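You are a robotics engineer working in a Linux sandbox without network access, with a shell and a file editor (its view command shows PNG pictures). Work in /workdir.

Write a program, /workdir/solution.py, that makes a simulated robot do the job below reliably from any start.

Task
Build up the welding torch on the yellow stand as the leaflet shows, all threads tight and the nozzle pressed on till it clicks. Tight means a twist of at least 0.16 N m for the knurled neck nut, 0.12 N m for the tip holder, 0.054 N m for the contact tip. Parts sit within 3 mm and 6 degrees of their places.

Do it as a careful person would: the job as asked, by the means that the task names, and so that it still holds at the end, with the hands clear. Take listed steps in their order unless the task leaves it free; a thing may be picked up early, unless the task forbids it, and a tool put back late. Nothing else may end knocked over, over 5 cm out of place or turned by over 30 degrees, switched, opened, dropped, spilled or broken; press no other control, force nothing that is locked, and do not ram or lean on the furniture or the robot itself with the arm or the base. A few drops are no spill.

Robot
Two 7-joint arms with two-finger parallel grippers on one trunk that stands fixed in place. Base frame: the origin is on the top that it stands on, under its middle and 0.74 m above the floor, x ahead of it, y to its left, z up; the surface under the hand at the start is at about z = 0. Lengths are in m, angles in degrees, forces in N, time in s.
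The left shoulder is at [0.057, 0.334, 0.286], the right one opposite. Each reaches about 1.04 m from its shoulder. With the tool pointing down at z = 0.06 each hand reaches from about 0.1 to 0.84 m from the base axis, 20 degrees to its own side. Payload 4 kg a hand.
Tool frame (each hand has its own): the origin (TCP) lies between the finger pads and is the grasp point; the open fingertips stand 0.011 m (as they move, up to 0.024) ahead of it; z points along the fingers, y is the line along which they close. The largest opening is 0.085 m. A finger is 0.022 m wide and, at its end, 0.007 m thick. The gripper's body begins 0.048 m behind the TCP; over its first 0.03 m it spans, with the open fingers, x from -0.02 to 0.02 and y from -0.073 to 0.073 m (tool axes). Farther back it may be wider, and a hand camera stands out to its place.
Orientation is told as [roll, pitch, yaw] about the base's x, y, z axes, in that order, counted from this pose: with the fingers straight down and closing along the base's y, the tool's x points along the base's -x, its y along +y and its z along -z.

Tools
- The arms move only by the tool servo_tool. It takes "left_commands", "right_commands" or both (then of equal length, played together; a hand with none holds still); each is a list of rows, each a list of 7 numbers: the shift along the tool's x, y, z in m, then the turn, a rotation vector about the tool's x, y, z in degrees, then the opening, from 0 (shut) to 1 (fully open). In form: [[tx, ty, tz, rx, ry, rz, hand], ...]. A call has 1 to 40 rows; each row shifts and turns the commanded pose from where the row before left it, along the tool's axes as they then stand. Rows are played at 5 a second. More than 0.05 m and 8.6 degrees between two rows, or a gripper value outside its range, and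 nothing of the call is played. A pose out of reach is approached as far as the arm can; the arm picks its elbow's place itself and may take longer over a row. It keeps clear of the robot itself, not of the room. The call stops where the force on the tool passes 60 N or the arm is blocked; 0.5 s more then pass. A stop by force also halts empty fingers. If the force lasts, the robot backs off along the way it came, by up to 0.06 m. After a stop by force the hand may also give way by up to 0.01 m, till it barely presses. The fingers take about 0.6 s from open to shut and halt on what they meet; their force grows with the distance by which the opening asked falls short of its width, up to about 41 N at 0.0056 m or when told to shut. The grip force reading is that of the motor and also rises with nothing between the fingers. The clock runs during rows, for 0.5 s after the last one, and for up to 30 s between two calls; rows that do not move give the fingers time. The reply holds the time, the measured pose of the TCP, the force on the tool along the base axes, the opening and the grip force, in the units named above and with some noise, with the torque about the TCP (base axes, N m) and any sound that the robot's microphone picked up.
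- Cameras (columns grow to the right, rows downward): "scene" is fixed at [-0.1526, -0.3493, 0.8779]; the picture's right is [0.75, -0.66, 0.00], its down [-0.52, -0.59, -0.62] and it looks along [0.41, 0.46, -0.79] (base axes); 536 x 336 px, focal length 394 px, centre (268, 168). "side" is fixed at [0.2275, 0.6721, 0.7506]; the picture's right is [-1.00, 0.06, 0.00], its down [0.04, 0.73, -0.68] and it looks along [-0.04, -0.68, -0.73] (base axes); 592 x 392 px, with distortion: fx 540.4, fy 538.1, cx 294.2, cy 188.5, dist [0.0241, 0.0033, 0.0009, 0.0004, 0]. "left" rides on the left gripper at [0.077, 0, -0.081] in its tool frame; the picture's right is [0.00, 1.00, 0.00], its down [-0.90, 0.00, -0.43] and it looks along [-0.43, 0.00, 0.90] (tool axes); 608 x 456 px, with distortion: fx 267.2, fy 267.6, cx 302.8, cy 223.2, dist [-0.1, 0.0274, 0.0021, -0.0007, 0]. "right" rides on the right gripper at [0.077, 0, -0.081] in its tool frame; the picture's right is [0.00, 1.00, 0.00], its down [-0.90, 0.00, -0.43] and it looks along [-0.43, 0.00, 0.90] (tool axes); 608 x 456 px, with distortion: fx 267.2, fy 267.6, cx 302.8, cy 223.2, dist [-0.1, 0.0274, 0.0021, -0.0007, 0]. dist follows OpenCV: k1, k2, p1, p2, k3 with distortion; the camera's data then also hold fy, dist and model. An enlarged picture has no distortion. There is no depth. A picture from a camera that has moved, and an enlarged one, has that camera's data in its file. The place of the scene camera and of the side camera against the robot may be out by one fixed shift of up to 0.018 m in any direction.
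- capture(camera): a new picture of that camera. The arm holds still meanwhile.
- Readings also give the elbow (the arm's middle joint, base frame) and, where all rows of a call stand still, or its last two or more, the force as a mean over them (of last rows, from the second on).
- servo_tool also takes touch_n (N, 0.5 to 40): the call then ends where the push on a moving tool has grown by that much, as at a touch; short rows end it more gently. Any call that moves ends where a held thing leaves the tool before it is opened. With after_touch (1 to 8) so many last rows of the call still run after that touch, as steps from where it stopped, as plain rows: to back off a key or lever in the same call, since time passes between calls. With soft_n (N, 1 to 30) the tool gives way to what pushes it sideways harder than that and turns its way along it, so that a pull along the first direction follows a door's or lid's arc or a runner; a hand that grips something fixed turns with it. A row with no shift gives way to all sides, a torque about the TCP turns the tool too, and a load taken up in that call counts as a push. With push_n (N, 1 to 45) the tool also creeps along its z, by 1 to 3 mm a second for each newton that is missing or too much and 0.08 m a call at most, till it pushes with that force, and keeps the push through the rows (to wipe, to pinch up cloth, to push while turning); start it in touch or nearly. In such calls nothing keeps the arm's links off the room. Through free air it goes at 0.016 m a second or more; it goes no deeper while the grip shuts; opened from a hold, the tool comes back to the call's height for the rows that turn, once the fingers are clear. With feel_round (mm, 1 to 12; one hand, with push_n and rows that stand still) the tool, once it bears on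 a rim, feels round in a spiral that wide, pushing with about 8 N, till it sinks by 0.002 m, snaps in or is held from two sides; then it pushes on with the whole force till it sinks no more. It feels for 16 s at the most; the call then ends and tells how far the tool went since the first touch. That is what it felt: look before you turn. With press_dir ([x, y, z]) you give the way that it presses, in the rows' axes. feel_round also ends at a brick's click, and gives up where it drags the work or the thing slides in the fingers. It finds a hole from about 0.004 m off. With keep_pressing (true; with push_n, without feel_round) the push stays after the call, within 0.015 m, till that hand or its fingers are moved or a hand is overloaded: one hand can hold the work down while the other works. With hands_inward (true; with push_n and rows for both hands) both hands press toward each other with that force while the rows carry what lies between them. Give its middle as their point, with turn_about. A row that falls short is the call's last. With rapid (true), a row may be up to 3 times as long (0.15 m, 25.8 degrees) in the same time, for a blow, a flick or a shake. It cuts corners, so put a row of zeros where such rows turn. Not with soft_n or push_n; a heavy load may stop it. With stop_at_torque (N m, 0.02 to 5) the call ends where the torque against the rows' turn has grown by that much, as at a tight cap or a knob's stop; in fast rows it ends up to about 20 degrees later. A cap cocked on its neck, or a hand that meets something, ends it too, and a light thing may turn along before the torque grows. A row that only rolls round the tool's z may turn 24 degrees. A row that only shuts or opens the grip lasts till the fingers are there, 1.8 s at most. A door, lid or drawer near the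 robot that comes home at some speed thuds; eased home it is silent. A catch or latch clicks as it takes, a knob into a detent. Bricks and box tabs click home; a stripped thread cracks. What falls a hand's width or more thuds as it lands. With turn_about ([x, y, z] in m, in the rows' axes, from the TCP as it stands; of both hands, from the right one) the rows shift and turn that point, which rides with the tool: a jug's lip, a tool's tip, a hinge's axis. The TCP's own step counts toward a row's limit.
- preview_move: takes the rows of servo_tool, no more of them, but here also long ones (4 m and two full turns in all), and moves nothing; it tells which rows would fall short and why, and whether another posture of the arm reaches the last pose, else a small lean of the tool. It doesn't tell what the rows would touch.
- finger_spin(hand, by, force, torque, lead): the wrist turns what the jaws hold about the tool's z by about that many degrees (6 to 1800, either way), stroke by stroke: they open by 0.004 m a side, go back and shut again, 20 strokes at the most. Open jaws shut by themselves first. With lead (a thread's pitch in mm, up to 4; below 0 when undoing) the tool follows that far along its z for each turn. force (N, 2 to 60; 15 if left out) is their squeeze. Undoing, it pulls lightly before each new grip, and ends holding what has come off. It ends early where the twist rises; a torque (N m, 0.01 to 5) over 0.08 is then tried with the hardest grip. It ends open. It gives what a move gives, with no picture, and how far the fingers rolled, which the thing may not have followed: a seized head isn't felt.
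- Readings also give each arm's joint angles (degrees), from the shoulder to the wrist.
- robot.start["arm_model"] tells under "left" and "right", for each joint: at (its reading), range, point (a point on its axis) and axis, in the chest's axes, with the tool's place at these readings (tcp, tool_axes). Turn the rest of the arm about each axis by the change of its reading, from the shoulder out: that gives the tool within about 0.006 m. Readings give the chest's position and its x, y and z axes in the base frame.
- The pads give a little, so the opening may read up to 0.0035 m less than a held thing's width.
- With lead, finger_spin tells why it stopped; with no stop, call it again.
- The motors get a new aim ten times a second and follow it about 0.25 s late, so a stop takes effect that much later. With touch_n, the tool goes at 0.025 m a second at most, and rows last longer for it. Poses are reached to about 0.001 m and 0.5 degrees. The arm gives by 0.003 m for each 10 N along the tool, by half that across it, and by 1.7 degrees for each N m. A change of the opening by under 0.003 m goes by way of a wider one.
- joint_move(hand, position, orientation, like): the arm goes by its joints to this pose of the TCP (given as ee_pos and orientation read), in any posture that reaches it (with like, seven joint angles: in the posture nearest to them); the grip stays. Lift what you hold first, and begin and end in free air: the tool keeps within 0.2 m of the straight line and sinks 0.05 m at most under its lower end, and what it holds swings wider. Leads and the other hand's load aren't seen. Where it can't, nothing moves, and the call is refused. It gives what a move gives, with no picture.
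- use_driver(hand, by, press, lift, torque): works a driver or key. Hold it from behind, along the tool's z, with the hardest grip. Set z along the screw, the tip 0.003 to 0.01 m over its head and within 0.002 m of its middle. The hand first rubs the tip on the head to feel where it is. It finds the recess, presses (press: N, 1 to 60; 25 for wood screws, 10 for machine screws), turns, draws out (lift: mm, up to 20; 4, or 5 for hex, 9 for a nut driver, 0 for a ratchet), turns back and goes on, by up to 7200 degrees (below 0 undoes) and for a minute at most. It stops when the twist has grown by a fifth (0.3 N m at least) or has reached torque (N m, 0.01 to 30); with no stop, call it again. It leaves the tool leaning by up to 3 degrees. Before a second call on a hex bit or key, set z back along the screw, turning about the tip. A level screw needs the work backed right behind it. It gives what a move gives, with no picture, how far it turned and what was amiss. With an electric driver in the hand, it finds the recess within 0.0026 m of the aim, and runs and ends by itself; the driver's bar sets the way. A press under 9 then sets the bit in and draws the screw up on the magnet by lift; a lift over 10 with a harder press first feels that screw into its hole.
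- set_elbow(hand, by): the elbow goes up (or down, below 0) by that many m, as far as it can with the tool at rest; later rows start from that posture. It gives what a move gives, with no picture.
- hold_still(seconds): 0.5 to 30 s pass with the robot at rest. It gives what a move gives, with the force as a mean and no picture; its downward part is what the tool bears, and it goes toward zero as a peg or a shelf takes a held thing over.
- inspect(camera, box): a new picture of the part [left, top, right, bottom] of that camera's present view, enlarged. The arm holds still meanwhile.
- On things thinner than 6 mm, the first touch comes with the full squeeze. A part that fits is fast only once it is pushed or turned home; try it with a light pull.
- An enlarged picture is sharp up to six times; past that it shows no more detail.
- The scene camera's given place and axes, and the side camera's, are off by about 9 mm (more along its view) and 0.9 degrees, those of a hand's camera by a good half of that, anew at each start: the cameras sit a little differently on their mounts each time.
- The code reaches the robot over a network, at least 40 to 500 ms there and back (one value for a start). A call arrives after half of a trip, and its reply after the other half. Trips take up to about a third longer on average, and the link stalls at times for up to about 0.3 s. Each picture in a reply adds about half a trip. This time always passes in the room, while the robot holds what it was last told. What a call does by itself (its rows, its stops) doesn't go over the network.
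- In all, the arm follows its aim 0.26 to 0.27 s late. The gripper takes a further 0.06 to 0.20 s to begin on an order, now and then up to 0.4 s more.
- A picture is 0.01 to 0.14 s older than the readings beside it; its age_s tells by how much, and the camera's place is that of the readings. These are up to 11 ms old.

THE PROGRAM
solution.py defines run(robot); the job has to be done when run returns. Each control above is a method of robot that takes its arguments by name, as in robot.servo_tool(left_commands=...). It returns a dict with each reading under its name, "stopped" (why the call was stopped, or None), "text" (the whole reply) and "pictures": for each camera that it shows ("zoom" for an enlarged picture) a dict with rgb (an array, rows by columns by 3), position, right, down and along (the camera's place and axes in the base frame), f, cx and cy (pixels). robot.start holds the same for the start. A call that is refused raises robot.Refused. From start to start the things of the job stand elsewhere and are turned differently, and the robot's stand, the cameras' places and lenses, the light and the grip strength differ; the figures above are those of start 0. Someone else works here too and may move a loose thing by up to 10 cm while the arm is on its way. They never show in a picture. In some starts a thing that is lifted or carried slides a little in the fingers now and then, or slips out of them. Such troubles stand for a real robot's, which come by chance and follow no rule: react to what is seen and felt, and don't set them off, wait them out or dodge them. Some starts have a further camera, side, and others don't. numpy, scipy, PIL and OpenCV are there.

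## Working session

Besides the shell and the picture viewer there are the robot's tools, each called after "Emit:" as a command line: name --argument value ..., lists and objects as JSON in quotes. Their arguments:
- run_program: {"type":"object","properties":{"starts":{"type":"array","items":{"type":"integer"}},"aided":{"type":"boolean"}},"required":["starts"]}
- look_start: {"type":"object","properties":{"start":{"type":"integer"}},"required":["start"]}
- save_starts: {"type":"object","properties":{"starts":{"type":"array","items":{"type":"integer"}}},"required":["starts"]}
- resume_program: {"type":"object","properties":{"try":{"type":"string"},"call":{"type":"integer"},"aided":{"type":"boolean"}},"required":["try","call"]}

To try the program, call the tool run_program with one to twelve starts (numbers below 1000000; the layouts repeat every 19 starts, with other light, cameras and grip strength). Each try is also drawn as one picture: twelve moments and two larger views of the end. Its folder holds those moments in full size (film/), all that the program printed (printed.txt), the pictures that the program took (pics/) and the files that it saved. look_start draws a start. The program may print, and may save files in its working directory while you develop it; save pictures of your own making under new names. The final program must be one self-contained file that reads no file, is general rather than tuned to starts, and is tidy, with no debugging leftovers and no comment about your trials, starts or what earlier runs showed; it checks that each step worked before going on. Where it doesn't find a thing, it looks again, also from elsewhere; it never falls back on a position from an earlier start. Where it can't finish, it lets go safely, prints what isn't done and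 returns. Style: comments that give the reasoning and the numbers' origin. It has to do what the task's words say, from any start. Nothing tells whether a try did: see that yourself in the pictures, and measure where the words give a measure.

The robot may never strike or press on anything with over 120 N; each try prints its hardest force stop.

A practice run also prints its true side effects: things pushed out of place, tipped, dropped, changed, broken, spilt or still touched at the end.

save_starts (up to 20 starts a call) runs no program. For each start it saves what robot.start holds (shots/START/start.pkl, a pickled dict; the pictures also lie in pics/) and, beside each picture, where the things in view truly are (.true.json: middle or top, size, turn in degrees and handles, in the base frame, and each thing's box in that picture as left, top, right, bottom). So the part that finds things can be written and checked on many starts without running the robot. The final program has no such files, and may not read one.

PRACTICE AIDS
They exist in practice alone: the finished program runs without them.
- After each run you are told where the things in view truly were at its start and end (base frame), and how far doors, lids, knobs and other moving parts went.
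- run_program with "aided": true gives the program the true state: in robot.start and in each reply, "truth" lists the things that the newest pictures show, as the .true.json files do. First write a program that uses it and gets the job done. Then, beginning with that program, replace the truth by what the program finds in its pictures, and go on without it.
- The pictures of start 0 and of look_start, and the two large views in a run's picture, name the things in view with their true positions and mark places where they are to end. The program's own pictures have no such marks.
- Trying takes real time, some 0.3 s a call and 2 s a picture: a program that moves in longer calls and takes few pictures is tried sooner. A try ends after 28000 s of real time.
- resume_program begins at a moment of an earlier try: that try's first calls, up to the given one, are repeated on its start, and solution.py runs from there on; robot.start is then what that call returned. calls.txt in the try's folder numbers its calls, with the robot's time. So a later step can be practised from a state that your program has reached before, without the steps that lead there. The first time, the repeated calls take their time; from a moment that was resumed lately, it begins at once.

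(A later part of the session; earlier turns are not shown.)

```bash
cd /workdir/dev; cat src/30* src/40* src/50*
```

```text
# ---------------------------------------------------------------- pictures

CLEAR_EDGE = 0.05   # relative change a pixel; the bench's mottling and the grain stay near 0.01
DIRECTIONS = 8      # edge directions that the coarse search tells apart


class Camera:
    """A camera; mount is its true pose in the axes that the robot tells for it."""

    def __init__(self, robot, name):
        self.robot, self.name, self.mount, self.calibrated = robot, name, Pose(), False
        self.first = View(robot.start["pictures"][name], self)

    def told(self):
        """Its present pose, as the robot tells it."""
        picture = self.robot.start["pictures"][self.name]
        axes = np.column_stack([picture["right"], picture["down"], picture["along"]])
        return Pose(picture["position"], Rotation.from_matrix(axes).as_matrix())

    def window(self, point, span):
        """The box that shows span to all sides of the point, or None if that is out of view."""
        pose, size = self.told() @ self.mount, self.first.size
        centre = self.first.pixels(point, pose)
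        if not self.first.inside(centre, 8):
            return None
        # An enlargement is sharp up to six times.
        share = 2 * span * self.first.focal[1] / size[1] / max((point - pose.p) @ pose.axis - span / 2, MM)
        half = size / 2 * np.clip(share, 1 / 6, 1)
        centre = np.clip(centre, half, size - half)
        return [round(v) for v in (*(centre - half), *(centre + half))]

    def capture(self):
        return View(self.robot.capture(camera=self.name)["pictures"][self.name], self)

    def zoom(self, box):
        return View(self.robot.inspect(camera=self.name, box=box)["pictures"]["zoom"], self)


class View:
    """A picture, its camera, and the solids (screens) that may hide things in it."""

    def __init__(self, picture, camera):
        self.rgb, self.camera, self.screens = picture["rgb"], camera, []
        self.size, self.told = np.array(self.rgb.shape[1::-1]), camera.told()
        self.focal = np.array([picture["f"], picture.get("fy", picture["f"])], float)
        self.centre = np.array([picture["cx"], picture["cy"]]) - 0.5   # from corners to indices
        self.dist = np.array(picture.get("dist", np.zeros(5)), float)
        smooth = cv2.GaussianBlur(np.float32(self.rgb), (0, 0), 0.8)
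        red, green, blue = cv2.split(np.log(smooth + 8))   # 8 keeps the grain in the dark small
        self.colours = cv2.merge([(red + green) / 2, 2 * green - red - blue, red - blue])
        # For edges a change of hue counts three times, since shade and gleam have little of it.
        grey = smooth.mean(axis=2)
        self.vivid = 3 * smooth - 2 * grey[..., None]
        self.level = np.sqrt(3) * (cv2.blur(grey, (15, 15)) + 20)

    @property
    def pose(self):
        return self.told @ self.camera.mount

    def pixels(self, points, pose=None):
        """Where points of the base frame show; those out of the lens's field land far off."""
        local = (pose or self.pose).inv()(points)
        xy = local[..., :2] / np.maximum(local[..., 2:], 1e-3)
        if self.dist.any():
            k1, k2, p1, p2, k3 = self.dist
            x, y = np.moveaxis(np.clip(xy, -2, 2), -1, 0)
            r2 = np.minimum(x * x + y * y, 3)
            skew = np.stack([2 * p1 * x * y + p2 * (r2 + 2 * x * x),
                             2 * p2 * x * y + p1 * (r2 + 2 * y * y)], axis=-1)
            xy = xy * (1 + k1 * r2 + k2 * r2 ** 2 + k3 * r2 ** 3)[..., None] + skew
        return xy * self.focal + self.centre

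    def on_level(self, pixels, z):
        """Where the rays of these pixels meet the level z."""
        xy = (np.reshape(pixels, (-1, 1, 2)) - self.centre) / self.focal
        xy = cv2.undistortPoints(xy, np.eye(3), self.dist)[:, 0]
        rays = np.c_[xy, np.ones(len(xy))] @ self.pose.R.T
        return self.pose.p + rays * (z - self.pose.p[2]) / np.minimum(rays[:, 2:], -1e-3)

    def inside(self, pixels, border):
        return np.all((pixels >= border) & (pixels < self.size - 1 - border), axis=-1)

    def shows(self, points):
        """Which of the points are in the picture and behind no screen."""
        return self.inside(self.pixels(points), 4) & unscreened(points, self.pose.p, self.screens)

    def scale(self, point):
        """Pixels to the metre at this point."""
        return self.focal[0] / max((point - self.pose.p) @ self.pose.axis, 0.01)

    def coloured(self, bounds):
        return cv2.inRange(self.colours, *bounds) > 0

    def outline(self, solids):
        """The mask of the pixels that the solids cover."""
        mask = np.zeros(self.rgb.shape[:2], np.uint8)
        for solid in solids:
            for body in solid.shape.bodies:
                corners = solid.pose(body)
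                corners = corners[(corners - self.pose.p) @ self.pose.axis > 0.01]
                if len(corners):
                    corners = np.int32(np.clip(self.pixels(corners), -5000, 5000) * 8)
                    cv2.fillConvexPoly(mask, cv2.convexHull(corners), 1, shift=3)
        return mask > 0

    def patches(self, mask, shape):
        """The places of the patches in the mask that could be the shape, with their misfit in size."""
        count, _, stats, centres = cv2.connectedComponentsWithStats(np.uint8(mask))
        if count < 2:
            return []
        spots = self.on_level(centres[1:], shape.middle[2])
        areas = stats[1:, cv2.CC_STAT_AREA] / np.array([self.scale(s) for s in spots]) ** 2
        # Seen whole, a thing covers about the square of its radius; much of it may be hidden.
        excess = np.log(areas / shape.radius ** 2)
        return [(abs(more - 0.5), spot) for more, spot in zip(excess, spots) if -3.5 < more < 1.8]

    def edge_maps(self, shrink, bounds):
        """For each direction, how clearly such an edge runs near each pixel of a smaller copy.

        Edges that border on the given colour count three times as much as others.
        """
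        vivid, level, tint = (cv2.resize(image, None, fx=shrink, fy=shrink, interpolation=cv2.INTER_AREA)
                              for image in (self.vivid, self.level, np.float32(self.coloured(bounds))))
        weight = np.clip(cv2.dilate(3 * tint, np.ones((3, 3))), 1 / 3, 1)
        dx, dy = (cv2.Sobel(vivid, -1, *order) / (8 * level[..., None]) for order in ((1, 0), (0, 1)))
        whole = np.sum(dx * dx + dy * dy, axis=2) + 1e-9
        maps = []
        for a in np.arange(DIRECTIONS) * np.pi / DIRECTIONS:
            across = np.sum((dx * np.cos(a) + dy * np.sin(a)) ** 2, axis=2)
            clear = np.tanh(np.sqrt(across) / CLEAR_EDGE) ** 2 * (across / whole) ** 3
            maps.append(np.float32(clear * weight))
        return maps


def unscreened(points, eye, screens):
    shown = np.ones(len(points), bool)
    for screen in screens:
        shown &= ~screen.shape.hides(screen.back(points), screen.back(eye))
    return shown


def sample(image, pixels):
    u, v = np.moveaxis(np.float32(pixels), -1, 0)
    return cv2.remap(image, u, v, cv2.INTER_LINEAR, borderMode=cv2.BORDER_REPLICATE)


class Edges:
    """The edges that a shape should show in a view, and the search for them in the picture."""

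    def __init__(self, view, shape, pose, screened=True):
        points, tangents = shape.edges(pose.inv()(view.pose.p))
        keep = view.shows(pose(points)) if screened else np.ones(len(points), bool)
        self.view, self.points, self.share = view, points[keep], keep.mean()
        self.at = view.pixels(pose(self.points))
        along = unit(view.pixels(pose(self.points + tangents[keep] * 0.1 * MM)) - self.at)
        self.normals = along[:, ::-1] * [1, -1]

    def match(self, reach):
        """Finds for each point the likeliest true edge within reach (pixels), and its merit."""
        offsets = np.arange(-reach - 0.5, reach + 0.75, 0.5)
        step = self.normals[:, None]
        at = self.at[:, None] + offsets[:, None] * step
        change = sample(self.view.vivid, at + step) - sample(self.view.vivid, at - step)
        strength = norm(change, axis=-1) / (2 * sample(self.view.level, at))
        before, here, after = strength[:, :-2], strength[:, 1:-1], strength[:, 2:]
        offsets = offsets[1:-1]
        merit = np.tanh(2 * here / CLEAR_EDGE) ** 2 * ((here >= before) & (here > after))
        best = np.arange(len(at)), (merit * np.exp(-(offsets / reach) ** 2)).argmax(axis=1)
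        bulge = np.maximum(2 * here[best] - before[best] - after[best], 1e-6)
        peak = offsets[best[1]] + np.clip(0.25 * (after[best] - before[best]) / bulge, -0.25, 0.25)
        self.found, self.merit = self.at + peak[:, None] * self.normals, merit[best]
        self.reach = reach

    def misses(self, pose):
        """How far (pixels) each point lies from its true edge, with the shape so placed."""
        return np.sum((self.view.pixels(pose(self.points)) - self.found) * self.normals, axis=1)


def sweep(view, thing, poses, offsets):
    """Tries each pose at each offset; gives the poses at their best offsets, best first."""
    centre = offsets.mean(axis=0)
    shrink = min(1, 1 / (thing.grain * view.scale(poses[0](thing.shape.middle) + centre)))
    maps = view.edge_maps(shrink, thing.colour)
    ranked = []
    for pose in poses:
        edges = Edges(view, thing.shape, pose.moved(centre), screened=False)
        some = slice(None, None, max(1, len(edges.points) // 80))
        ways = np.round(np.arctan2(*edges.normals[some].T[::-1]) / np.pi * DIRECTIONS) % DIRECTIONS
        at = view.pixels(pose(edges.points[some])[:, None] + offsets)
        inside, at = view.inside(at, 0), (at + 0.5) * shrink - 0.5
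        score = sum((sample(maps[int(way)], at[ways == way]) * inside[ways == way]).sum(axis=0)
                    for way in np.unique(ways)) / len(ways)
        ranked.append((score.max(), pose.moved(offsets[score.argmax()])))
    return [pose for _, pose in sorted(ranked, key=lambda entry: -entry[0])]


# How far a fit may be expected to shift (mm) and turn a thing along and about x, y and z.
ON_THE_GROUND = (10, 10, 0, 0, 0, 20)
SEEMINGLY = (10, 10, 10, 1, 1, 20)      # takes up the error of a camera not yet calibrated
MOUNT_PLAY = (4, 4, 4, 0.6, 0.6, 0.6)   # as the robot's description gives it


@dataclass
class Fit:
    pose: Pose
    seen: list              # the edges, as they were found in each view
    support: float = 0.0    # the share of the edges in view that the pictures bear out
    share: float = 0.0      # the share of the edges that are in view
    tint: float = 0.0       # the share of its area in view that has the right colour

    @property
    def merit(self):
        return self.support * min(1, self.share / 0.3) * min(1, self.tint / 0.12)


def fit(views, thing, pose, play=ON_THE_GROUND, axes=np.eye(3)):
    """Lays the thing's edges on those of the pictures, searching ever more narrowly.

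    The thing moves about its middle, along the given axes; a keyed one also spins on its own.
    """
    frame = Pose(pose(thing.shape.middle), axes)
    inner, state, ways = frame.inv() @ pose, np.zeros(7), np.eye(7)

    def placed(state):
        return frame.nudged(state[:6] * play) @ inner.turned("z", 10 * thing.keyed * state[6])

    def misses(state):
        pose = placed(state)
        return np.concatenate([edges.misses(pose) / edges.reach for edges in seen])

    for width in np.geomspace(2 * thing.grain, 0.25 * MM, 6):
        seen = [edges for view in views if len((edges := Edges(view, thing.shape, pose)).points)]
        if not seen:
            return Fit(pose, seen)
        for edges in seen:
            edges.match(max(1.5, width * edges.view.scale(frame.p)))
        merit, miss = np.concatenate([edges.merit for edges in seen]), misses(state)
        slopes = np.column_stack([(misses(state + 1e-4 * d) - miss) / 1e-4 for d in ways])
        for _ in range(4):
            # Least squares in which a point counts the less, the farther it lies off.
            weighted = slopes.T * (4 * merit / (1 + (3 * miss) ** 2))
            step = np.linalg.solve(weighted @ slopes + ways, weighted @ miss + state)
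            state, miss = state - step, miss - slopes @ step
        pose = placed(state)
    area = seen[0].view.outline([Solid(thing.shape, pose)])
    tint = seen[0].view.coloured(thing.colour)[area].sum() / max(area.sum(), 1)
    return Fit(pose, seen, np.mean(merit * np.exp(-miss ** 2)), max(e.share for e in seen), tint)


def reconcile(seen, pose, play):
    """Moves a thing, and the cameras on their mounts, till the edges seen of it all agree.

    Gives the thing's pose and the median distance by which the edges still miss.
    """
    cameras = list(dict.fromkeys(edges.view.camera for edges in seen))
    plays = np.array([play] + [MOUNT_PLAY] * len(cameras))

    def placed(state):
        steps = state.reshape(-1, 6) * plays
        for camera, step in zip(cameras, steps[1:]):
            camera.mount, camera.calibrated = Pose().nudged(step), True
        return pose.nudged(steps[0])

    def misses(state):
        at = placed(state)
        return np.concatenate([e.misses(at) * e.merit / e.view.scale(at.p) for e in seen])

    # An edge is found to about 0.2 mm.
    state = least_squares(lambda state: np.r_[misses(state) / (0.2 * MM), state],
                          np.zeros(plays.size), loss="soft_l1").x
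    return placed(state), np.median(np.abs(misses(state)))

# ---------------------------------------------------------------- the robot's body
# Links are those of robot.start["arm_model"]; outlines were measured in pictures of the robot.

UPPER_ARM, FOREARM, HAND = 0.4208, 0.3143, 0.3096
SHOULDERS = {"left": np.array([0.06, 0.33, 0.2858]), "right": np.array([0.06, -0.33, 0.2858])}
SIGHT = Pose((0.077, 0, -0.081)).turned("y", -25.5).turned("z", 90)   # a hand camera, on its tool

# A posture has the elbow straight up, which leaves six angles: azimuth, shoulder, elbow,
# forearm roll, wrist and hand roll. These bounds keep clear of the joints' ends and of the
# stretched elbow and wrist, where the robot would swing its elbow aside.
LOWEST = np.array([-140, -45, 22, -140, 14, -155])
HIGHEST = np.array([140, 110, 140, 140, 111, 155])

UPPER_ARM_SHAPE = Shape([lathe((62, -50), (62, 470), sides=12)], spacing=25)
FOREARM_SHAPE = Shape([lathe((58, -45), (50, 355), sides=12)], spacing=25)
WRIST_SHAPE = Shape([lathe((39, -105), (39, -240), sides=12), lathe((39, -240), (52, -345), sides=12),
                     slab(12, 18, -126, -84) + (-44, 0, 0),      # cable box
                     slab(24, 46, -174, -143) + (56, 0, 0)],     # the arm's own sensor head
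                    spacing=10)
CAMERA_SHAPE = Shape([np.vstack([slab(19, 22, -112, -73) + (81, 0, 0), slab(2, 15, -135, -110) + (38, 0, 0)])],
                     spacing=10)
ARM_BASE_SHAPE = Shape([lathe((56, 0), (56, 240), sides=12), lathe((66, 225), (66, 340), sides=12)], spacing=15)
POLE = Solid(Shape([lathe((52, 0), (52, 40), (40, 85), sides=12), slab(92, 30, 80, 112) + (-22, 0, 0),
                    np.vstack([ring(24, 110, 12), ring(30, 1100, 12) + (-260, 0, 0)])], spacing=15))
ARM_BASES = {name: Solid(ARM_BASE_SHAPE, Pose(at * (1, 1, 0))) for name, at in SHOULDERS.items()}
TRUNK = [POLE, *ARM_BASES.values()]


def fingertips(opening):
    """How far the fingertips stand ahead of the TCP; they swing on links of 57 mm."""
    return np.sqrt(0.0571 ** 2 - (opening / 2 - 0.0049) ** 2) - 0.0325


@cache
def gripper(opening_mm):
    """The shapes of the fingers and of their links with the palm, in the tool frame."""
    y, z = opening_mm / 2, fingertips(opening_mm * MM) / MM
    fingers = [prism(11, (y, z), (y + 7, z), (y + 7, z - 38), (y, z - 38)),
               prism(7.5, (y + 7, z - 6), (y + 13.5, z - 7), (y + 13.5, z - 38), (y + 7, z - 38))]
    links = [prism(14, (y + 2, z - 38), (y + 15, z - 38), (y + 32, z - 47), (73, -80), (70, -92), (8, -90)),
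             prism(20, (y + 2, z - 60), (y + 15, z - 60), (21, -87), (8, -87))]
    palm = prism(14, (-18, -49), (18, -49), (44, -87), (38, -105), (-38, -105), (-44, -87))
    fingers, links = ([body * (1, side, 1) for body in bodies for side in (1, -1)]
                      for bodies in (fingers, links))
    return Shape(fingers, spacing=3), Shape(links + [palm], spacing=6)


def forward(shoulder, posture):
    """The elbow's place and the tool's pose in a posture."""
    upper = Pose(shoulder).turned("z", posture[0]).turned("y", posture[1])
    fore = Pose(upper(UP * UPPER_ARM), upper.R).turned("y", posture[2])
    hand = Pose(fore(UP * FOREARM), fore.R).turned("z", posture[3]).turned("y", posture[4])
    return fore.p, Pose(hand(UP * HAND), hand.R).turned("z", posture[5] + 180)


def inverse(shoulder, tool):
    """The posture that puts the tool there (bounds aside), or None if it is too far."""
    wrist = tool(-UP * HAND) - shoulder
    bend = (wrist @ wrist - UPPER_ARM ** 2 - FOREARM ** 2) / (2 * UPPER_ARM * FOREARM)
    if abs(bend) >= 1:
        return None
    elbow = np.arccos(bend)
    raised = np.arctan2(FOREARM * np.sin(elbow), UPPER_ARM + FOREARM * bend)
    arm = [heading(wrist), slope(wrist) - np.degrees(raised), np.degrees(elbow)]
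    R = (turn("z", arm[0]) @ turn("y", arm[1] + arm[2])).T @ tool.R
    return np.array(arm + [heading(R[:, 2]), slope(R[:, 2]), heading(R[2] * (1, -1, 0))])


def link(shape, start, end):
    return Solid(shape, Pose(start).turned("z", heading(end - start)).turned("y", slope(end - start)))


def limbs(shoulder, elbow, tool, opening):
    """The solids of an arm: fingers, links, wrist, camera, forearm and upper arm."""
    shapes = (*gripper(round(opening / MM)), WRIST_SHAPE, CAMERA_SHAPE)
    return [Solid(shape, tool) for shape in shapes] + [
        link(FOREARM_SHAPE, elbow, tool(-UP * HAND)), link(UPPER_ARM_SHAPE, shoulder, elbow)]



# ---------------------------------------------------------------- the arms

WIDEST = 0.085
# Lengths of a row. A stop takes effect 0.26 s late and the arm gives 1 mm for 2 N, so a touch
# comes out about 13 N harder than asked when wary, and 4 N harder when feeling.
BRISK, WARY, FEELING = 0.035, 0.005, 0.0015
ROW_TURN = 8.4
DRAWN_IN = [-10, 85, 0, 85]     # from shoulder to wrist: the hand is 0.5 m high, near its base


class HandCamera(Camera):
    """Its place follows from the tool's; that in its pictures differs from it by up to 2 mm."""

    def __init__(self, robot, arm):
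        self.arm = arm
        super().__init__(robot, arm.name)

    def told(self):
        return self.arm.tool @ SIGHT


class Arm:
    """An arm's readings and moves; load is the solid that it holds, in the tool frame."""

    def __init__(self, robot, name):
        self.robot, self.name, self.shoulder = robot, name, SHOULDERS[name]
        self.side = 1 if name == "right" else -1
        # The lookout has its camera high over the bench; it waits there or farther aside.
        self.lookout = self.aside = np.r_[8 * self.side, DRAWN_IN, 0]
        self.opening, self.load = WIDEST, None
        self.read(robot.start)
        self.camera = HandCamera(robot, self)

    def read(self, reply):
        def own(key):
            return np.array(reply[f"{self.name}_{key}"])

        turned = Rotation.from_euler("xyz", own("orientation"), degrees=True).as_matrix()
        self.tool = Pose(own("ee_pos"), turned @ FINGERS_DOWN)
        self.elbow, self.width, self.heard = own("elbow"), float(own("width")), reply.get("heard")
        return reply["stopped"]

    @property
    def solids(self):
        return limbs(self.shoulder, self.elbow, self.tool, self.width)

    def is_at(self, pose, distance=0.005, degrees=3):
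        way = self.tool.inv() @ pose
        return norm(way.p) < distance and norm(rotvec(way.R)) < np.radians(degrees)

    def follow(self, poses, step=BRISK, opening=None, **stops):
        """Sets the fingers if asked, then goes through the poses; tells if a stop ended that.

        The rows count from the measured pose, so each move mends the error of the one before.
        """
        ways = [] if opening is None else [Pose()]
        self.opening = self.opening if opening is None else opening
        for a, b in itertools.pairwise([self.tool, *poses]):
            count = int(max(norm(b.p - a.p) / step, np.degrees(norm(rotvec(a.R.T @ b.R))) / ROW_TURN))
            stations = [a.toward(b, share) for share in np.linspace(0, 1, count + 2)]
            ways += [c.inv() @ d for c, d in itertools.pairwise(stations)]
        ways.append(Pose())   # lets the arm settle
        rows = [np.r_[way.p, np.degrees(rotvec(way.R)), self.opening / WIDEST].tolist() for way in ways]
        for first in range(0, len(rows), 40):
            commands = {f"{self.name}_commands": rows[first:first + 40]}
            stopped = self.read(self.robot.servo_tool(**commands, **stops))
            if self.load and self.width < 3 * MM:
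                self.load = None
                raise Trouble("it slipped out of the fingers")
            if stopped and not stops:
                raise Trouble(f"the {self.name} arm was stopped: {stopped}")
            if stopped:
                return True
        return False

    def go(self, poses, step=BRISK, opening=None, **stops):
        """Like follow, but the tool has to get there."""
        if self.follow(poses, step, opening, **stops):
            raise Trouble(f"the {self.name} hand touched something on its way")
        if not self.is_at(poses[-1]):
            raise Trouble(f"the {self.name} hand fell short of its aim")

    def set_fingers(self, opening):
        self.follow([], opening=opening)

    def rise(self, height):
        """Straight up, slowly while the fingers are among things."""
        self.follow([self.tool.moved(UP * height * share ** 2) for share in np.linspace(0.15, 1, 7)])

    def mind_elbow(self):
        """Raises the elbow again where it has drifted aside, since all plans have it up."""
        posture = inverse(self.shoulder, self.tool)
        if posture is not None and norm(self.elbow - forward(self.shoulder, posture)[0]) > 0.15:
            self.read(self.robot.set_elbow(hand=self.name, by=0.3))

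    def is_in(self, posture):
        return self.is_at(forward(self.shoulder, posture)[1])

    def assume(self, posture):
        """Goes to a posture in free air by the joints, which ends any winding of the arm."""
        tool = forward(self.shoulder, posture)[1]
        joints = np.insert(posture * [self.side, 1, 1, -self.side, 1, -self.side], 2, 0)
        orientation = Rotation.from_matrix(tool.R @ FINGERS_DOWN).as_euler("xyz", degrees=True)
        for _ in range(3):
            try:
                self.read(self.robot.joint_move(hand=self.name, position=tool.p.tolist(),
                                                orientation=orientation.tolist(), like=joints.tolist()))
            except self.robot.Refused:
                self.read(self.robot.set_elbow(hand=self.name, by=0.3))
            if self.is_at(tool):
                return
        raise Trouble(f"the {self.name} arm cannot be drawn in")
```

```bash
cd /workdir/dev; cat src/60* src/70*
```

```text
# ---------------------------------------------------------------- finding things

BORNE_OUT = 0.55    # the merit above which a fit is believed
EXPECTED = 0.45     # the same where the part is expected, and two pictures have to agree
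NEAR = 0.015        # how far from its known place a thing may show before it counts as moved


def best_fit(views, thing, guesses, *play):
    """The best of the fits that these guesses lead to."""
    def best(poses):
        return max((fit(views, thing, pose, *play) for pose in poses), key=lambda found: found.merit)

    found = best(guesses)
    return best(found.pose @ spin for spin in standing(180, 20)) if thing.keyed else found


class Bench:
    """What is known of the bench and the things on it, and the looking that keeps it true."""

    def __init__(self, robot, arms):
        self.arms = arms
        self.fixed = [Camera(robot, name) for name in ("scene", "side") if name in robot.start["pictures"]]
        self.cameras = [arm.camera for arm in arms] + self.fixed
        self.stand, self.leaflet, self.block = make_stand(), make_leaflet(), make_block()
        self.parts = make_parts()
        self.outline = np.zeros((0, 2), np.float32)   # of the bench top, as far as it was seen

    def solids(self, but=None):
        """Everything but the arms."""
        things = [self.stand, self.leaflet, self.block, *self.parts]
        return TRUNK + [thing.solid for thing in things if thing.pose and thing is not but]

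    def wall(self):
        """The wall rises from the edge of the bench that the stand's side pipe points to."""
        edge = ((self.outline - self.stand.pose.p[:2]) @ self.stand.pose.R[:2, 1]).max()
        return Solid(WALL_SHAPE, self.stand.pose @ Pose((0, edge, 0)))

    def inland(self, point):
        """How far inside the bench's edges the point lies."""
        return cv2.pointPolygonTest(self.outline, point[:2].tolist(), True)

    def ground(self, points):
        """The points let down on the bench, or on the plate or the block under them."""
        points = points * (1, 1, 0)
        for thing in (self.stand, self.block):
            if thing.pose:
                points[thing.solid.distance(points + UP * MM) < 0, 2] = thing.shape.bodies[0][:, 2].max()
        return points

    def on_torch(self, height):
        return self.stand.pose.moved(UP * height)

    def torch(self):
        """The stand and the parts that are on it."""
        return [self.stand] + [part for part in self.parts if part.pose
                               and norm((part.pose.p - self.stand.pose.p)[:2]) < 0.012]

    def screens(self, camera, thing):
        """What may hide the thing from the camera."""
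        arms = [solid for arm in self.arms for solid in arm.solids]
        eye = camera.told().p
        return self.solids(but=thing) + [solid for solid in arms if solid.distance(eye) > 0.01]

    def overlook(self, camera):
        """A whole picture; the large green areas in it add to the known bench top."""
        view = camera.capture()
        green = view.coloured(GREEN) & ~view.outline(self.screens(camera, None))
        green = cv2.morphologyEx(np.uint8(green), cv2.MORPH_OPEN, np.ones((7, 7)))
        for contour in cv2.findContours(green, cv2.RETR_EXTERNAL, cv2.CHAIN_APPROX_SIMPLE)[0]:
            if cv2.contourArea(contour) > 0.03 * green.size:
                corners = np.vstack([self.outline, view.on_level(contour, 0)[:, :2]])
                self.outline = cv2.convexHull(np.float32(corners))[:, 0]
        return view

    def look(self, camera, thing, point, doubt):
        """An enlarged picture of the thing, whose middle is within doubt of the point; or None."""
        box = camera.window(point, thing.shape.radius + doubt)
        if box is None:
            return None
        view = camera.zoom(box)
        view.screens = [solid for solid in self.screens(camera, thing) if view.outline([solid]).any()]
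        return view

    def recognise(self, view, thing, point, doubt):
        """The thing's pose, if the view shows it resting within doubt of the point."""
        if view is None:
            return None
        offsets, groups = point * (1, 1, 0) + lattice(doubt, thing.grain), [thing.rests]
        if isinstance(thing, Part):
            offsets, groups = self.ground(offsets), groups + thing.falls
        guesses = [pose for poses in groups for pose in sweep(view, thing, poses, offsets)[:3]]
        slots = self.slots(point, doubt) if thing.keyed else []
        found = best_fit([view], thing, guesses, ON_THE_GROUND if view.camera.calibrated else SEEMINGLY)
        # A neck that stands at a slot stands in it, which one view can hardly tell by itself.
        for slot in slots:
            sunk = fit([view], thing, sweep(view, thing, [slot], lattice(NEAR, thing.grain))[0])
            if sunk.merit > max(BORNE_OUT, found.merit - 0.15):
                return Pose(sunk.pose.p, slot.R)
        return found.pose if found.merit > BORNE_OUT else None

    def slots(self, point, doubt):
        """Where the neck can be in the block: either end may have the slot, 14 mm deep."""
        poses = [self.block.pose @ Pose((x, 0, 0.01)) for x in (-0.03, 0.03) if self.block.pose]
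        return [pose for pose in poses if norm((pose.p - point)[:2]) < doubt + NEAR]

    def spot(self, camera, thing, point, doubt):
        """Looks for the thing near the point, and notes its pose if it is there."""
        pose = self.recognise(self.look(camera, thing, point, doubt), thing, point, doubt)
        thing.pose = pose or thing.pose
        return pose is not None

    def find(self, thing, views):
        """Looks for the thing where these whole pictures show its colour, or anything strange."""
        thing.pose, leads = None, []
        for view in views:
            view.screens = self.screens(view.camera, thing)
            known = cv2.dilate(np.uint8(view.outline(view.screens)), np.ones((5, 5))) > 0
            for mask, cost in ((view.coloured(thing.colour), 0), (~view.coloured(GREEN), 3)):
                leads += [(cost + misfit, view.camera, point, thing.shape.radius + 0.008)
                          for misfit, point in view.patches(mask & ~known, thing.shape)
                          if cost + misfit < 5.5 and self.inland(point) > -0.02]
            if thing.keyed and self.block.pose and view.shows(self.block.pose([UP * 0.03])).all():
                leads.append((0, view.camera, self.block.pose(UP * 0.065), 0.02))
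        # Near cameras come first, and none looks twice at the same place.
        leads.sort(key=lambda lead: lead[0] + 3 * norm(lead[1].told().p - lead[2]))
        tried = []
        for _, camera, point, doubt in leads:
            if len(tried) < 10 and not any(camera is c and norm(point - p) < doubt / 2 for c, p in tried):
                tried.append((camera, point))
                if self.spot(camera, thing, point, doubt):
                    return True
        return False

    def refind(self, thing, views):
        """Like find, but what is not found is still kept clear of where it was."""
        before, found = thing.pose, self.find(thing, views)
        thing.pose = thing.pose or before
        return found

    def watchers(self, thing, pose):
        """The cameras that would see the thing at that pose, the best placed first."""
        def merit(camera):
            eye, middle = camera.told().p, pose(thing.shape.middle)
            points = pose(thing.shape.edges(pose.inv()(eye))[0])
            share = unscreened(points, eye, self.screens(camera, thing)).mean()
            return (share - 0.25) / norm(eye - middle) if camera.window(middle, 0) else 0

        merits = {camera: merit(camera) for camera in self.cameras}
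        return sorted((camera for camera in merits if merits[camera] > 0), key=merits.get, reverse=True)

    def measure(self, part, poses, offsets, play, axes=np.eye(3)):
        """Fits a part that is off the ground; that takes two cameras, as one cannot tell depth."""
        middle, doubt = poses[0](part.shape.middle), norm(offsets, axis=1).max()
        views = [self.look(camera, part, middle, doubt) for camera in self.watchers(part, poses[0])[:2]]
        if not views:
            return None
        guesses = poses[:1] + sweep(views[0], part, poses, offsets)[:2]
        found = best_fit(views, part, guesses, play, axes)
        return found.pose if found.merit > EXPECTED else None

    def measure_held(self, arm, part):
        """Between the pads a part can slide along the tool's x and z, and pivot about its y."""
        middle = Pose(arm.tool(arm.load.pose(part.shape.middle)), arm.tool.R)
        inner = middle.inv() @ arm.tool @ arm.load.pose
        poses = [middle.turned("y", pivot) @ inner for pivot in sorted(range(-30, 31, 5), key=abs)]
        offsets = lattice(0.014, part.grain, arm.tool.R[:, 0], arm.tool.axis)
        pose = self.measure(part, poses, offsets, (3, 0.3, 3, 0.3, 8, 0.3), arm.tool.R)
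        if pose:
            arm.load = Solid(part.shape, arm.tool.inv() @ pose)
        return pose is not None

    def measure_on_torch(self, part, pose):
        """Looks for the part at that pose on the torch, or caught somewhat higher."""
        offsets = np.outer(np.arange(-0.006, 0.03, MM), UP)
        return self.measure(part, [pose], offsets, (1, 1, 5, 1, 1, 5))


# ---------------------------------------------------------------- planning

# The gaps that fingers, links, wrist, camera, forearm, upper arm and load need, and those that
# leave no doubt. They grow with how loosely the place of each is known.
NEEDED = np.array([1.2, 4, 5, 5, 15, 15, 0]) * MM
WANTED = np.array([4.5, 20, 20, 20, 50, 50, 5]) * MM
ON_THE_WAY = 0.02   # added for brisk moves, which cut corners
GAPE = 0.01         # how much wider than a part the fingers open


def cheapest(trials):
    """The least cost and its trial's result. A trial is a generator that yields its costs.

    Only the trial that is cheapest so far, or nearly, is carried on, so most are hardly begun.
    """
    heap = [(0, number, trial) for number, trial in enumerate(trials)]
    while heap:
        cost, number, trial = heapq.heappop(heap)
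        try:
            cost += next(trial)
            while heap and cost < heap[0][0] * 1.2:
                cost += next(trial)
        except StopIteration as end:
            return cost, end.value
        if cost < np.inf:
            heapq.heappush(heap, (cost, number, trial))
    return np.inf, None


@cache
def grips(part):
    """The ways to hold the part across its y axis, as costs and tool poses in its frame."""
    tip, palm, found = fingertips(part.width), gripper(round(part.width / MM))[1], []
    pad = np.array([(x, 0, z) for x in (-0.011, 0.011) for z in (tip - 0.038, tip)])
    axis = np.outer(np.arange(*part.band, 0.25 * MM), UP)
    for lean, above, beyond in itertools.product(range(-130, 131, 10), (0, 2, 5, 9, 16, 24, 36, 48),
                                                 (3.5, 7, 11, 14, 17)):
        # The pad ends so many mm above the band's lower end, and so many beyond the part's axis.
        R = FINGERS_DOWN @ turn("y", lean)
        ahead, corners = 1 if lean <= 0 else -1, pad @ R.T
        grip = Pose([ahead * (beyond * MM - (ahead * corners[:, 0]).max()), 0,
                     part.band[0] + above * MM - corners[:, 2].min()], R)
        # The pad has to bear on a good length of the part even if the hand is 2 mm off.
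        lines = grip.inv()(axis + np.array([[[-2 * MM, 0, 0]], [[2 * MM, 0, 0]]]))
        borne = np.all((lines > pad[0]) & (lines < pad[-1]) | [False, True, False], axis=2)
        length = borne.sum(axis=1).min() * 0.25 * MM
        if length >= 3 * MM and (gap := Solid(palm, grip).gap(Solid(part.shape), 0.02)) > 0.005:
            off_centre = abs(lines[borne][:, 0].mean()) / 0.011
            found.append(((lean / 30) ** 2 + np.log(min(part.band[1] - part.band[0], 0.04) / length)
                          + 0.5 * off_centre + 0.01 * above + 0.02 / gap - 0.7, grip))
    return found


class Room:
    """The room that one arm has while the other waits aside."""

    def __init__(self, arm, bench):
        other = next(each for each in bench.arms if each is not arm)
        waiting = limbs(other.shoulder, *forward(other.shoulder, other.aside), other.opening)
        self.arm, self.obstacles = arm, bench.solids() + waiting + [bench.wall()]
        self.lows, self.highs = np.array([(solid.low, solid.high) for solid in self.obstacles]).swapaxes(0, 1)
        self.own_base = np.array([solid is ARM_BASES[arm.name] for solid in self.obstacles])
        # Till some part is found, the hand keeps above the tallest: the neck in its block.
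        self.floor = 0 if any(part.pose for part in bench.parts) else 0.125
        self.now = inverse(arm.shoulder, arm.tool)

    def posture(self, tool):
        posture = inverse(self.arm.shoulder, tool)
        if posture is not None and np.all((posture > LOWEST) & (posture < HIGHEST)):
            return posture
        return None

    def strain(self, posture, opening, load=None, spare=0):
        """0 for an easy posture, about 1 for each limit that it comes near, infinite past one."""
        if posture is None:
            return np.inf
        slack = np.minimum(posture - LOWEST, HIGHEST - posture)
        cost = np.sum(np.clip(1 - slack / 12, 0, 1) ** 2)
        elbow, tool = forward(self.arm.shoulder, posture)
        solids = limbs(self.arm.shoulder, elbow, tool, opening)
        if load:
            solids.append(Solid(load.shape, tool @ load.pose))
        for solid, needed, wanted in zip(solids, NEEDED + spare, WANTED + spare):
            gap = min(wanted, solid.pose(solid.shape.corners)[:, 2].min() - self.floor)
            near = np.all((self.lows < solid.high + gap) & (self.highs > solid.low - gap), axis=1)
            if solid.shape is UPPER_ARM_SHAPE:
                near &= ~self.own_base
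            for index in np.flatnonzero(near):
                gap = solid.gap(self.obstacles[index], gap) if gap >= needed else gap
            if gap < needed:
                return np.inf
            cost += ((wanted - gap) / (wanted - needed)) ** 2
        return cost

    def visit(self, tool, opening, lift):
        """A trial of coming straight down to that pose from lift above it."""
        posture = self.posture(tool)
        yield np.inf if posture is None else 0.05 + norm(posture - self.now) / 600
        yield self.strain(posture, opening)
        heights = np.arange(lift, 0, -0.012)
        for height in heights:
            yield self.strain(self.posture(tool.moved(UP * height)), opening) / len(heights)
        return tool

    def stations(self, a, b, pace=1):
        """Postures from a to b, a row apart."""
        start, end = (forward(self.arm.shoulder, posture)[1] for posture in (a, b))
        count = int(max(norm(end.p - start.p) / (0.8 * BRISK), norm(b - a) / 7) / pace)
        return np.linspace(a, b, count + 2)[1:]

    def is_free(self, a, b, spare):
        return all(self.strain(posture, self.arm.opening, self.arm.load, spare) < np.inf
                   for posture in self.stations(a, b))

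    def headroom(self, tool):
        """How far the arm reaches straight up from that pose."""
        heights = np.arange(0, 0.3, 0.02)
        return next((h for h in heights if self.posture(tool.moved(UP * (h + 0.02))) is None), 0.3)

    def ladder(self, tool):
        """Ever freer postures over that pose: straight up as far as it goes, then drawn in."""
        rungs = [inverse(self.arm.shoulder, tool)]
        for height in np.arange(0.04, 0.33, 0.04):
            posture = self.posture(tool.moved(UP * height))
            if posture is None or not self.is_free(rungs[-1], posture, 0):
                break
            rungs.append(posture)
        drawn_in = np.r_[rungs[-1][0], DRAWN_IN, rungs[-1][5]]
        for posture in np.linspace(rungs[-1], drawn_in, 5)[1:]:
            if not self.is_free(rungs[-1], posture, ON_THE_WAY / 4):
                break
            rungs.append(posture)
        return rungs

    def route(self, tool):
        """The poses on the way to that one: up one ladder, across by the joints, down another."""
        up, down = self.ladder(self.arm.tool), self.ladder(tool)
        for spare, pace in ((ON_THE_WAY, 1), (ON_THE_WAY / 3, 0.5), (0, 0.3)):
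            starts, ends = ([k for k, rung in enumerate(rungs) if self.is_free(rung, rung, spare)]
                            for rungs in (up, down))
            for i, j in sorted(itertools.product(starts, ends), key=sum):
                if self.is_free(up[i], down[j], spare):
                    # Each corner is named twice, for a pause that keeps it from being cut.
                    corners = up[:i + 1] + [up[i], down[j]] + down[j::-1]
                    return [forward(self.arm.shoulder, posture)[1] for a, b in itertools.pairwise(corners)
                            for posture in self.stations(a, b, pace)]
        raise Trouble(f"there is no free way for the {self.arm.name} arm")

    def viewpoint(self, point, distance, bearing, slant):
        """A pose whose camera looks at the point, from about that bearing and slant; or None."""
        def trial(turned, slanted):
            yield 0.1 + (abs(turned) + abs(slanted)) / 60
            R = turn("z", bearing + turned) @ FINGERS_DOWN @ turn("y", slope(SIGHT.axis) - slant - slanted)
            tool = Pose(point - R @ SIGHT(UP * distance), R)
            yield self.strain(self.posture(tool), self.arm.opening, spare=ON_THE_WAY)
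            return tool

        return cheapest(itertools.starmap(trial, itertools.product(range(-30, 31, 15), range(-30, 31, 10))))[1]


def clearance(part):
    """How far over its place on the ground a part, or the hand that comes for it, is clear."""
    return part.shape.high[2] + 0.025


def plan_pick(rooms, part, place, shunned):
    """Arm, tool pose and opening to take the part so that it can be put at the place; or None."""
    level = heading(part.pose.R[2].round(3))   # at this roll the fingers close level
    # In a tight spot the fingers may come askew to a free part; closing, they set it straight.
    skews, waist = (0,) if part.keyed or part.pose.p[2] > 0.05 else (0, -12, 12, -24, 24), Pose(part.waist)

    @cache
    def putting(room, grip, roll):
        return cheapest(room.visit(pose.turned("z", roll) @ grip, part.width + GAPE, place.lift)
                        for pose in place.poses)[0]

    def rolled(room, grip, skew, roll):
        tool = part.pose.turned("z", roll) @ waist.turned("x", skew) @ waist.inv() @ grip
        opening = part.width + GAPE + part.shape.radius * math.radians(abs(skew))
        yield 0.01 + 3 * sum(norm(rotvec(tool.R.T @ R)) < 0.5 for arm, R in shunned if arm is room.arm)
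        yield 3 if part.flats and abs(wrap(roll - 30, 60)) > 5 else 0
        yield from room.visit(tool, opening, clearance(part))
        yield putting(room, grip, roll) if part.keyed else 0
        return room.arm, tool, opening

    def trial(room, skew, cost, grip):
        yield cost + abs(skew) / 3
        cost, choice = cheapest(rolled(room, grip, skew, level + roll) for roll in range(0, 360, 15))
        yield cost
        yield 0 if part.keyed else putting(room, grip, 0)
        return choice

    return cheapest(trial(room, skew, *grip) for room in rooms for skew in skews for grip in grips(part))[1]


def plan_strokes(rooms, part, lift):
    """The arm, the tool pose at which a stroke begins, and the arc that it can turn clockwise."""
    opening = part.width + GAPE
    stride = 4 if part.flats else 1   # strokes go in steps of 15 degrees, or from flat to flat

    def trial(room, cost, grip):
        yield cost + 1
        tools = [part.pose.turned("z", 30 - 15 * step) @ grip for step in range(24)]
        postures = [room.posture(tool) for tool in tools] * 2
        strains = [room.strain(posture, opening) for posture in postures[:24]] * 2

        def stroke(first, steps):
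            span = slice(first, first + steps + 1)
            yield 20 / steps - 0.9 + max(strains[span])
            # Where a joint has to turn much faster than the tool, the elbow swings aside.
            yield np.inf if np.abs(np.diff(postures[span], axis=0)).max() > 24 else 0
            yield from (0 if each < np.inf else each for each in room.visit(tools[first], opening, lift))
            return room.arm, tools[first], 15 * steps

        cost, choice = cheapest(itertools.starmap(stroke, itertools.product(
            range(0, 24, stride), range(8 if part.flats else 3, 21, stride))))
        yield cost
        return choice

    return cheapest(trial(room, *grip) for room in rooms for grip in grips(part))[1]
```

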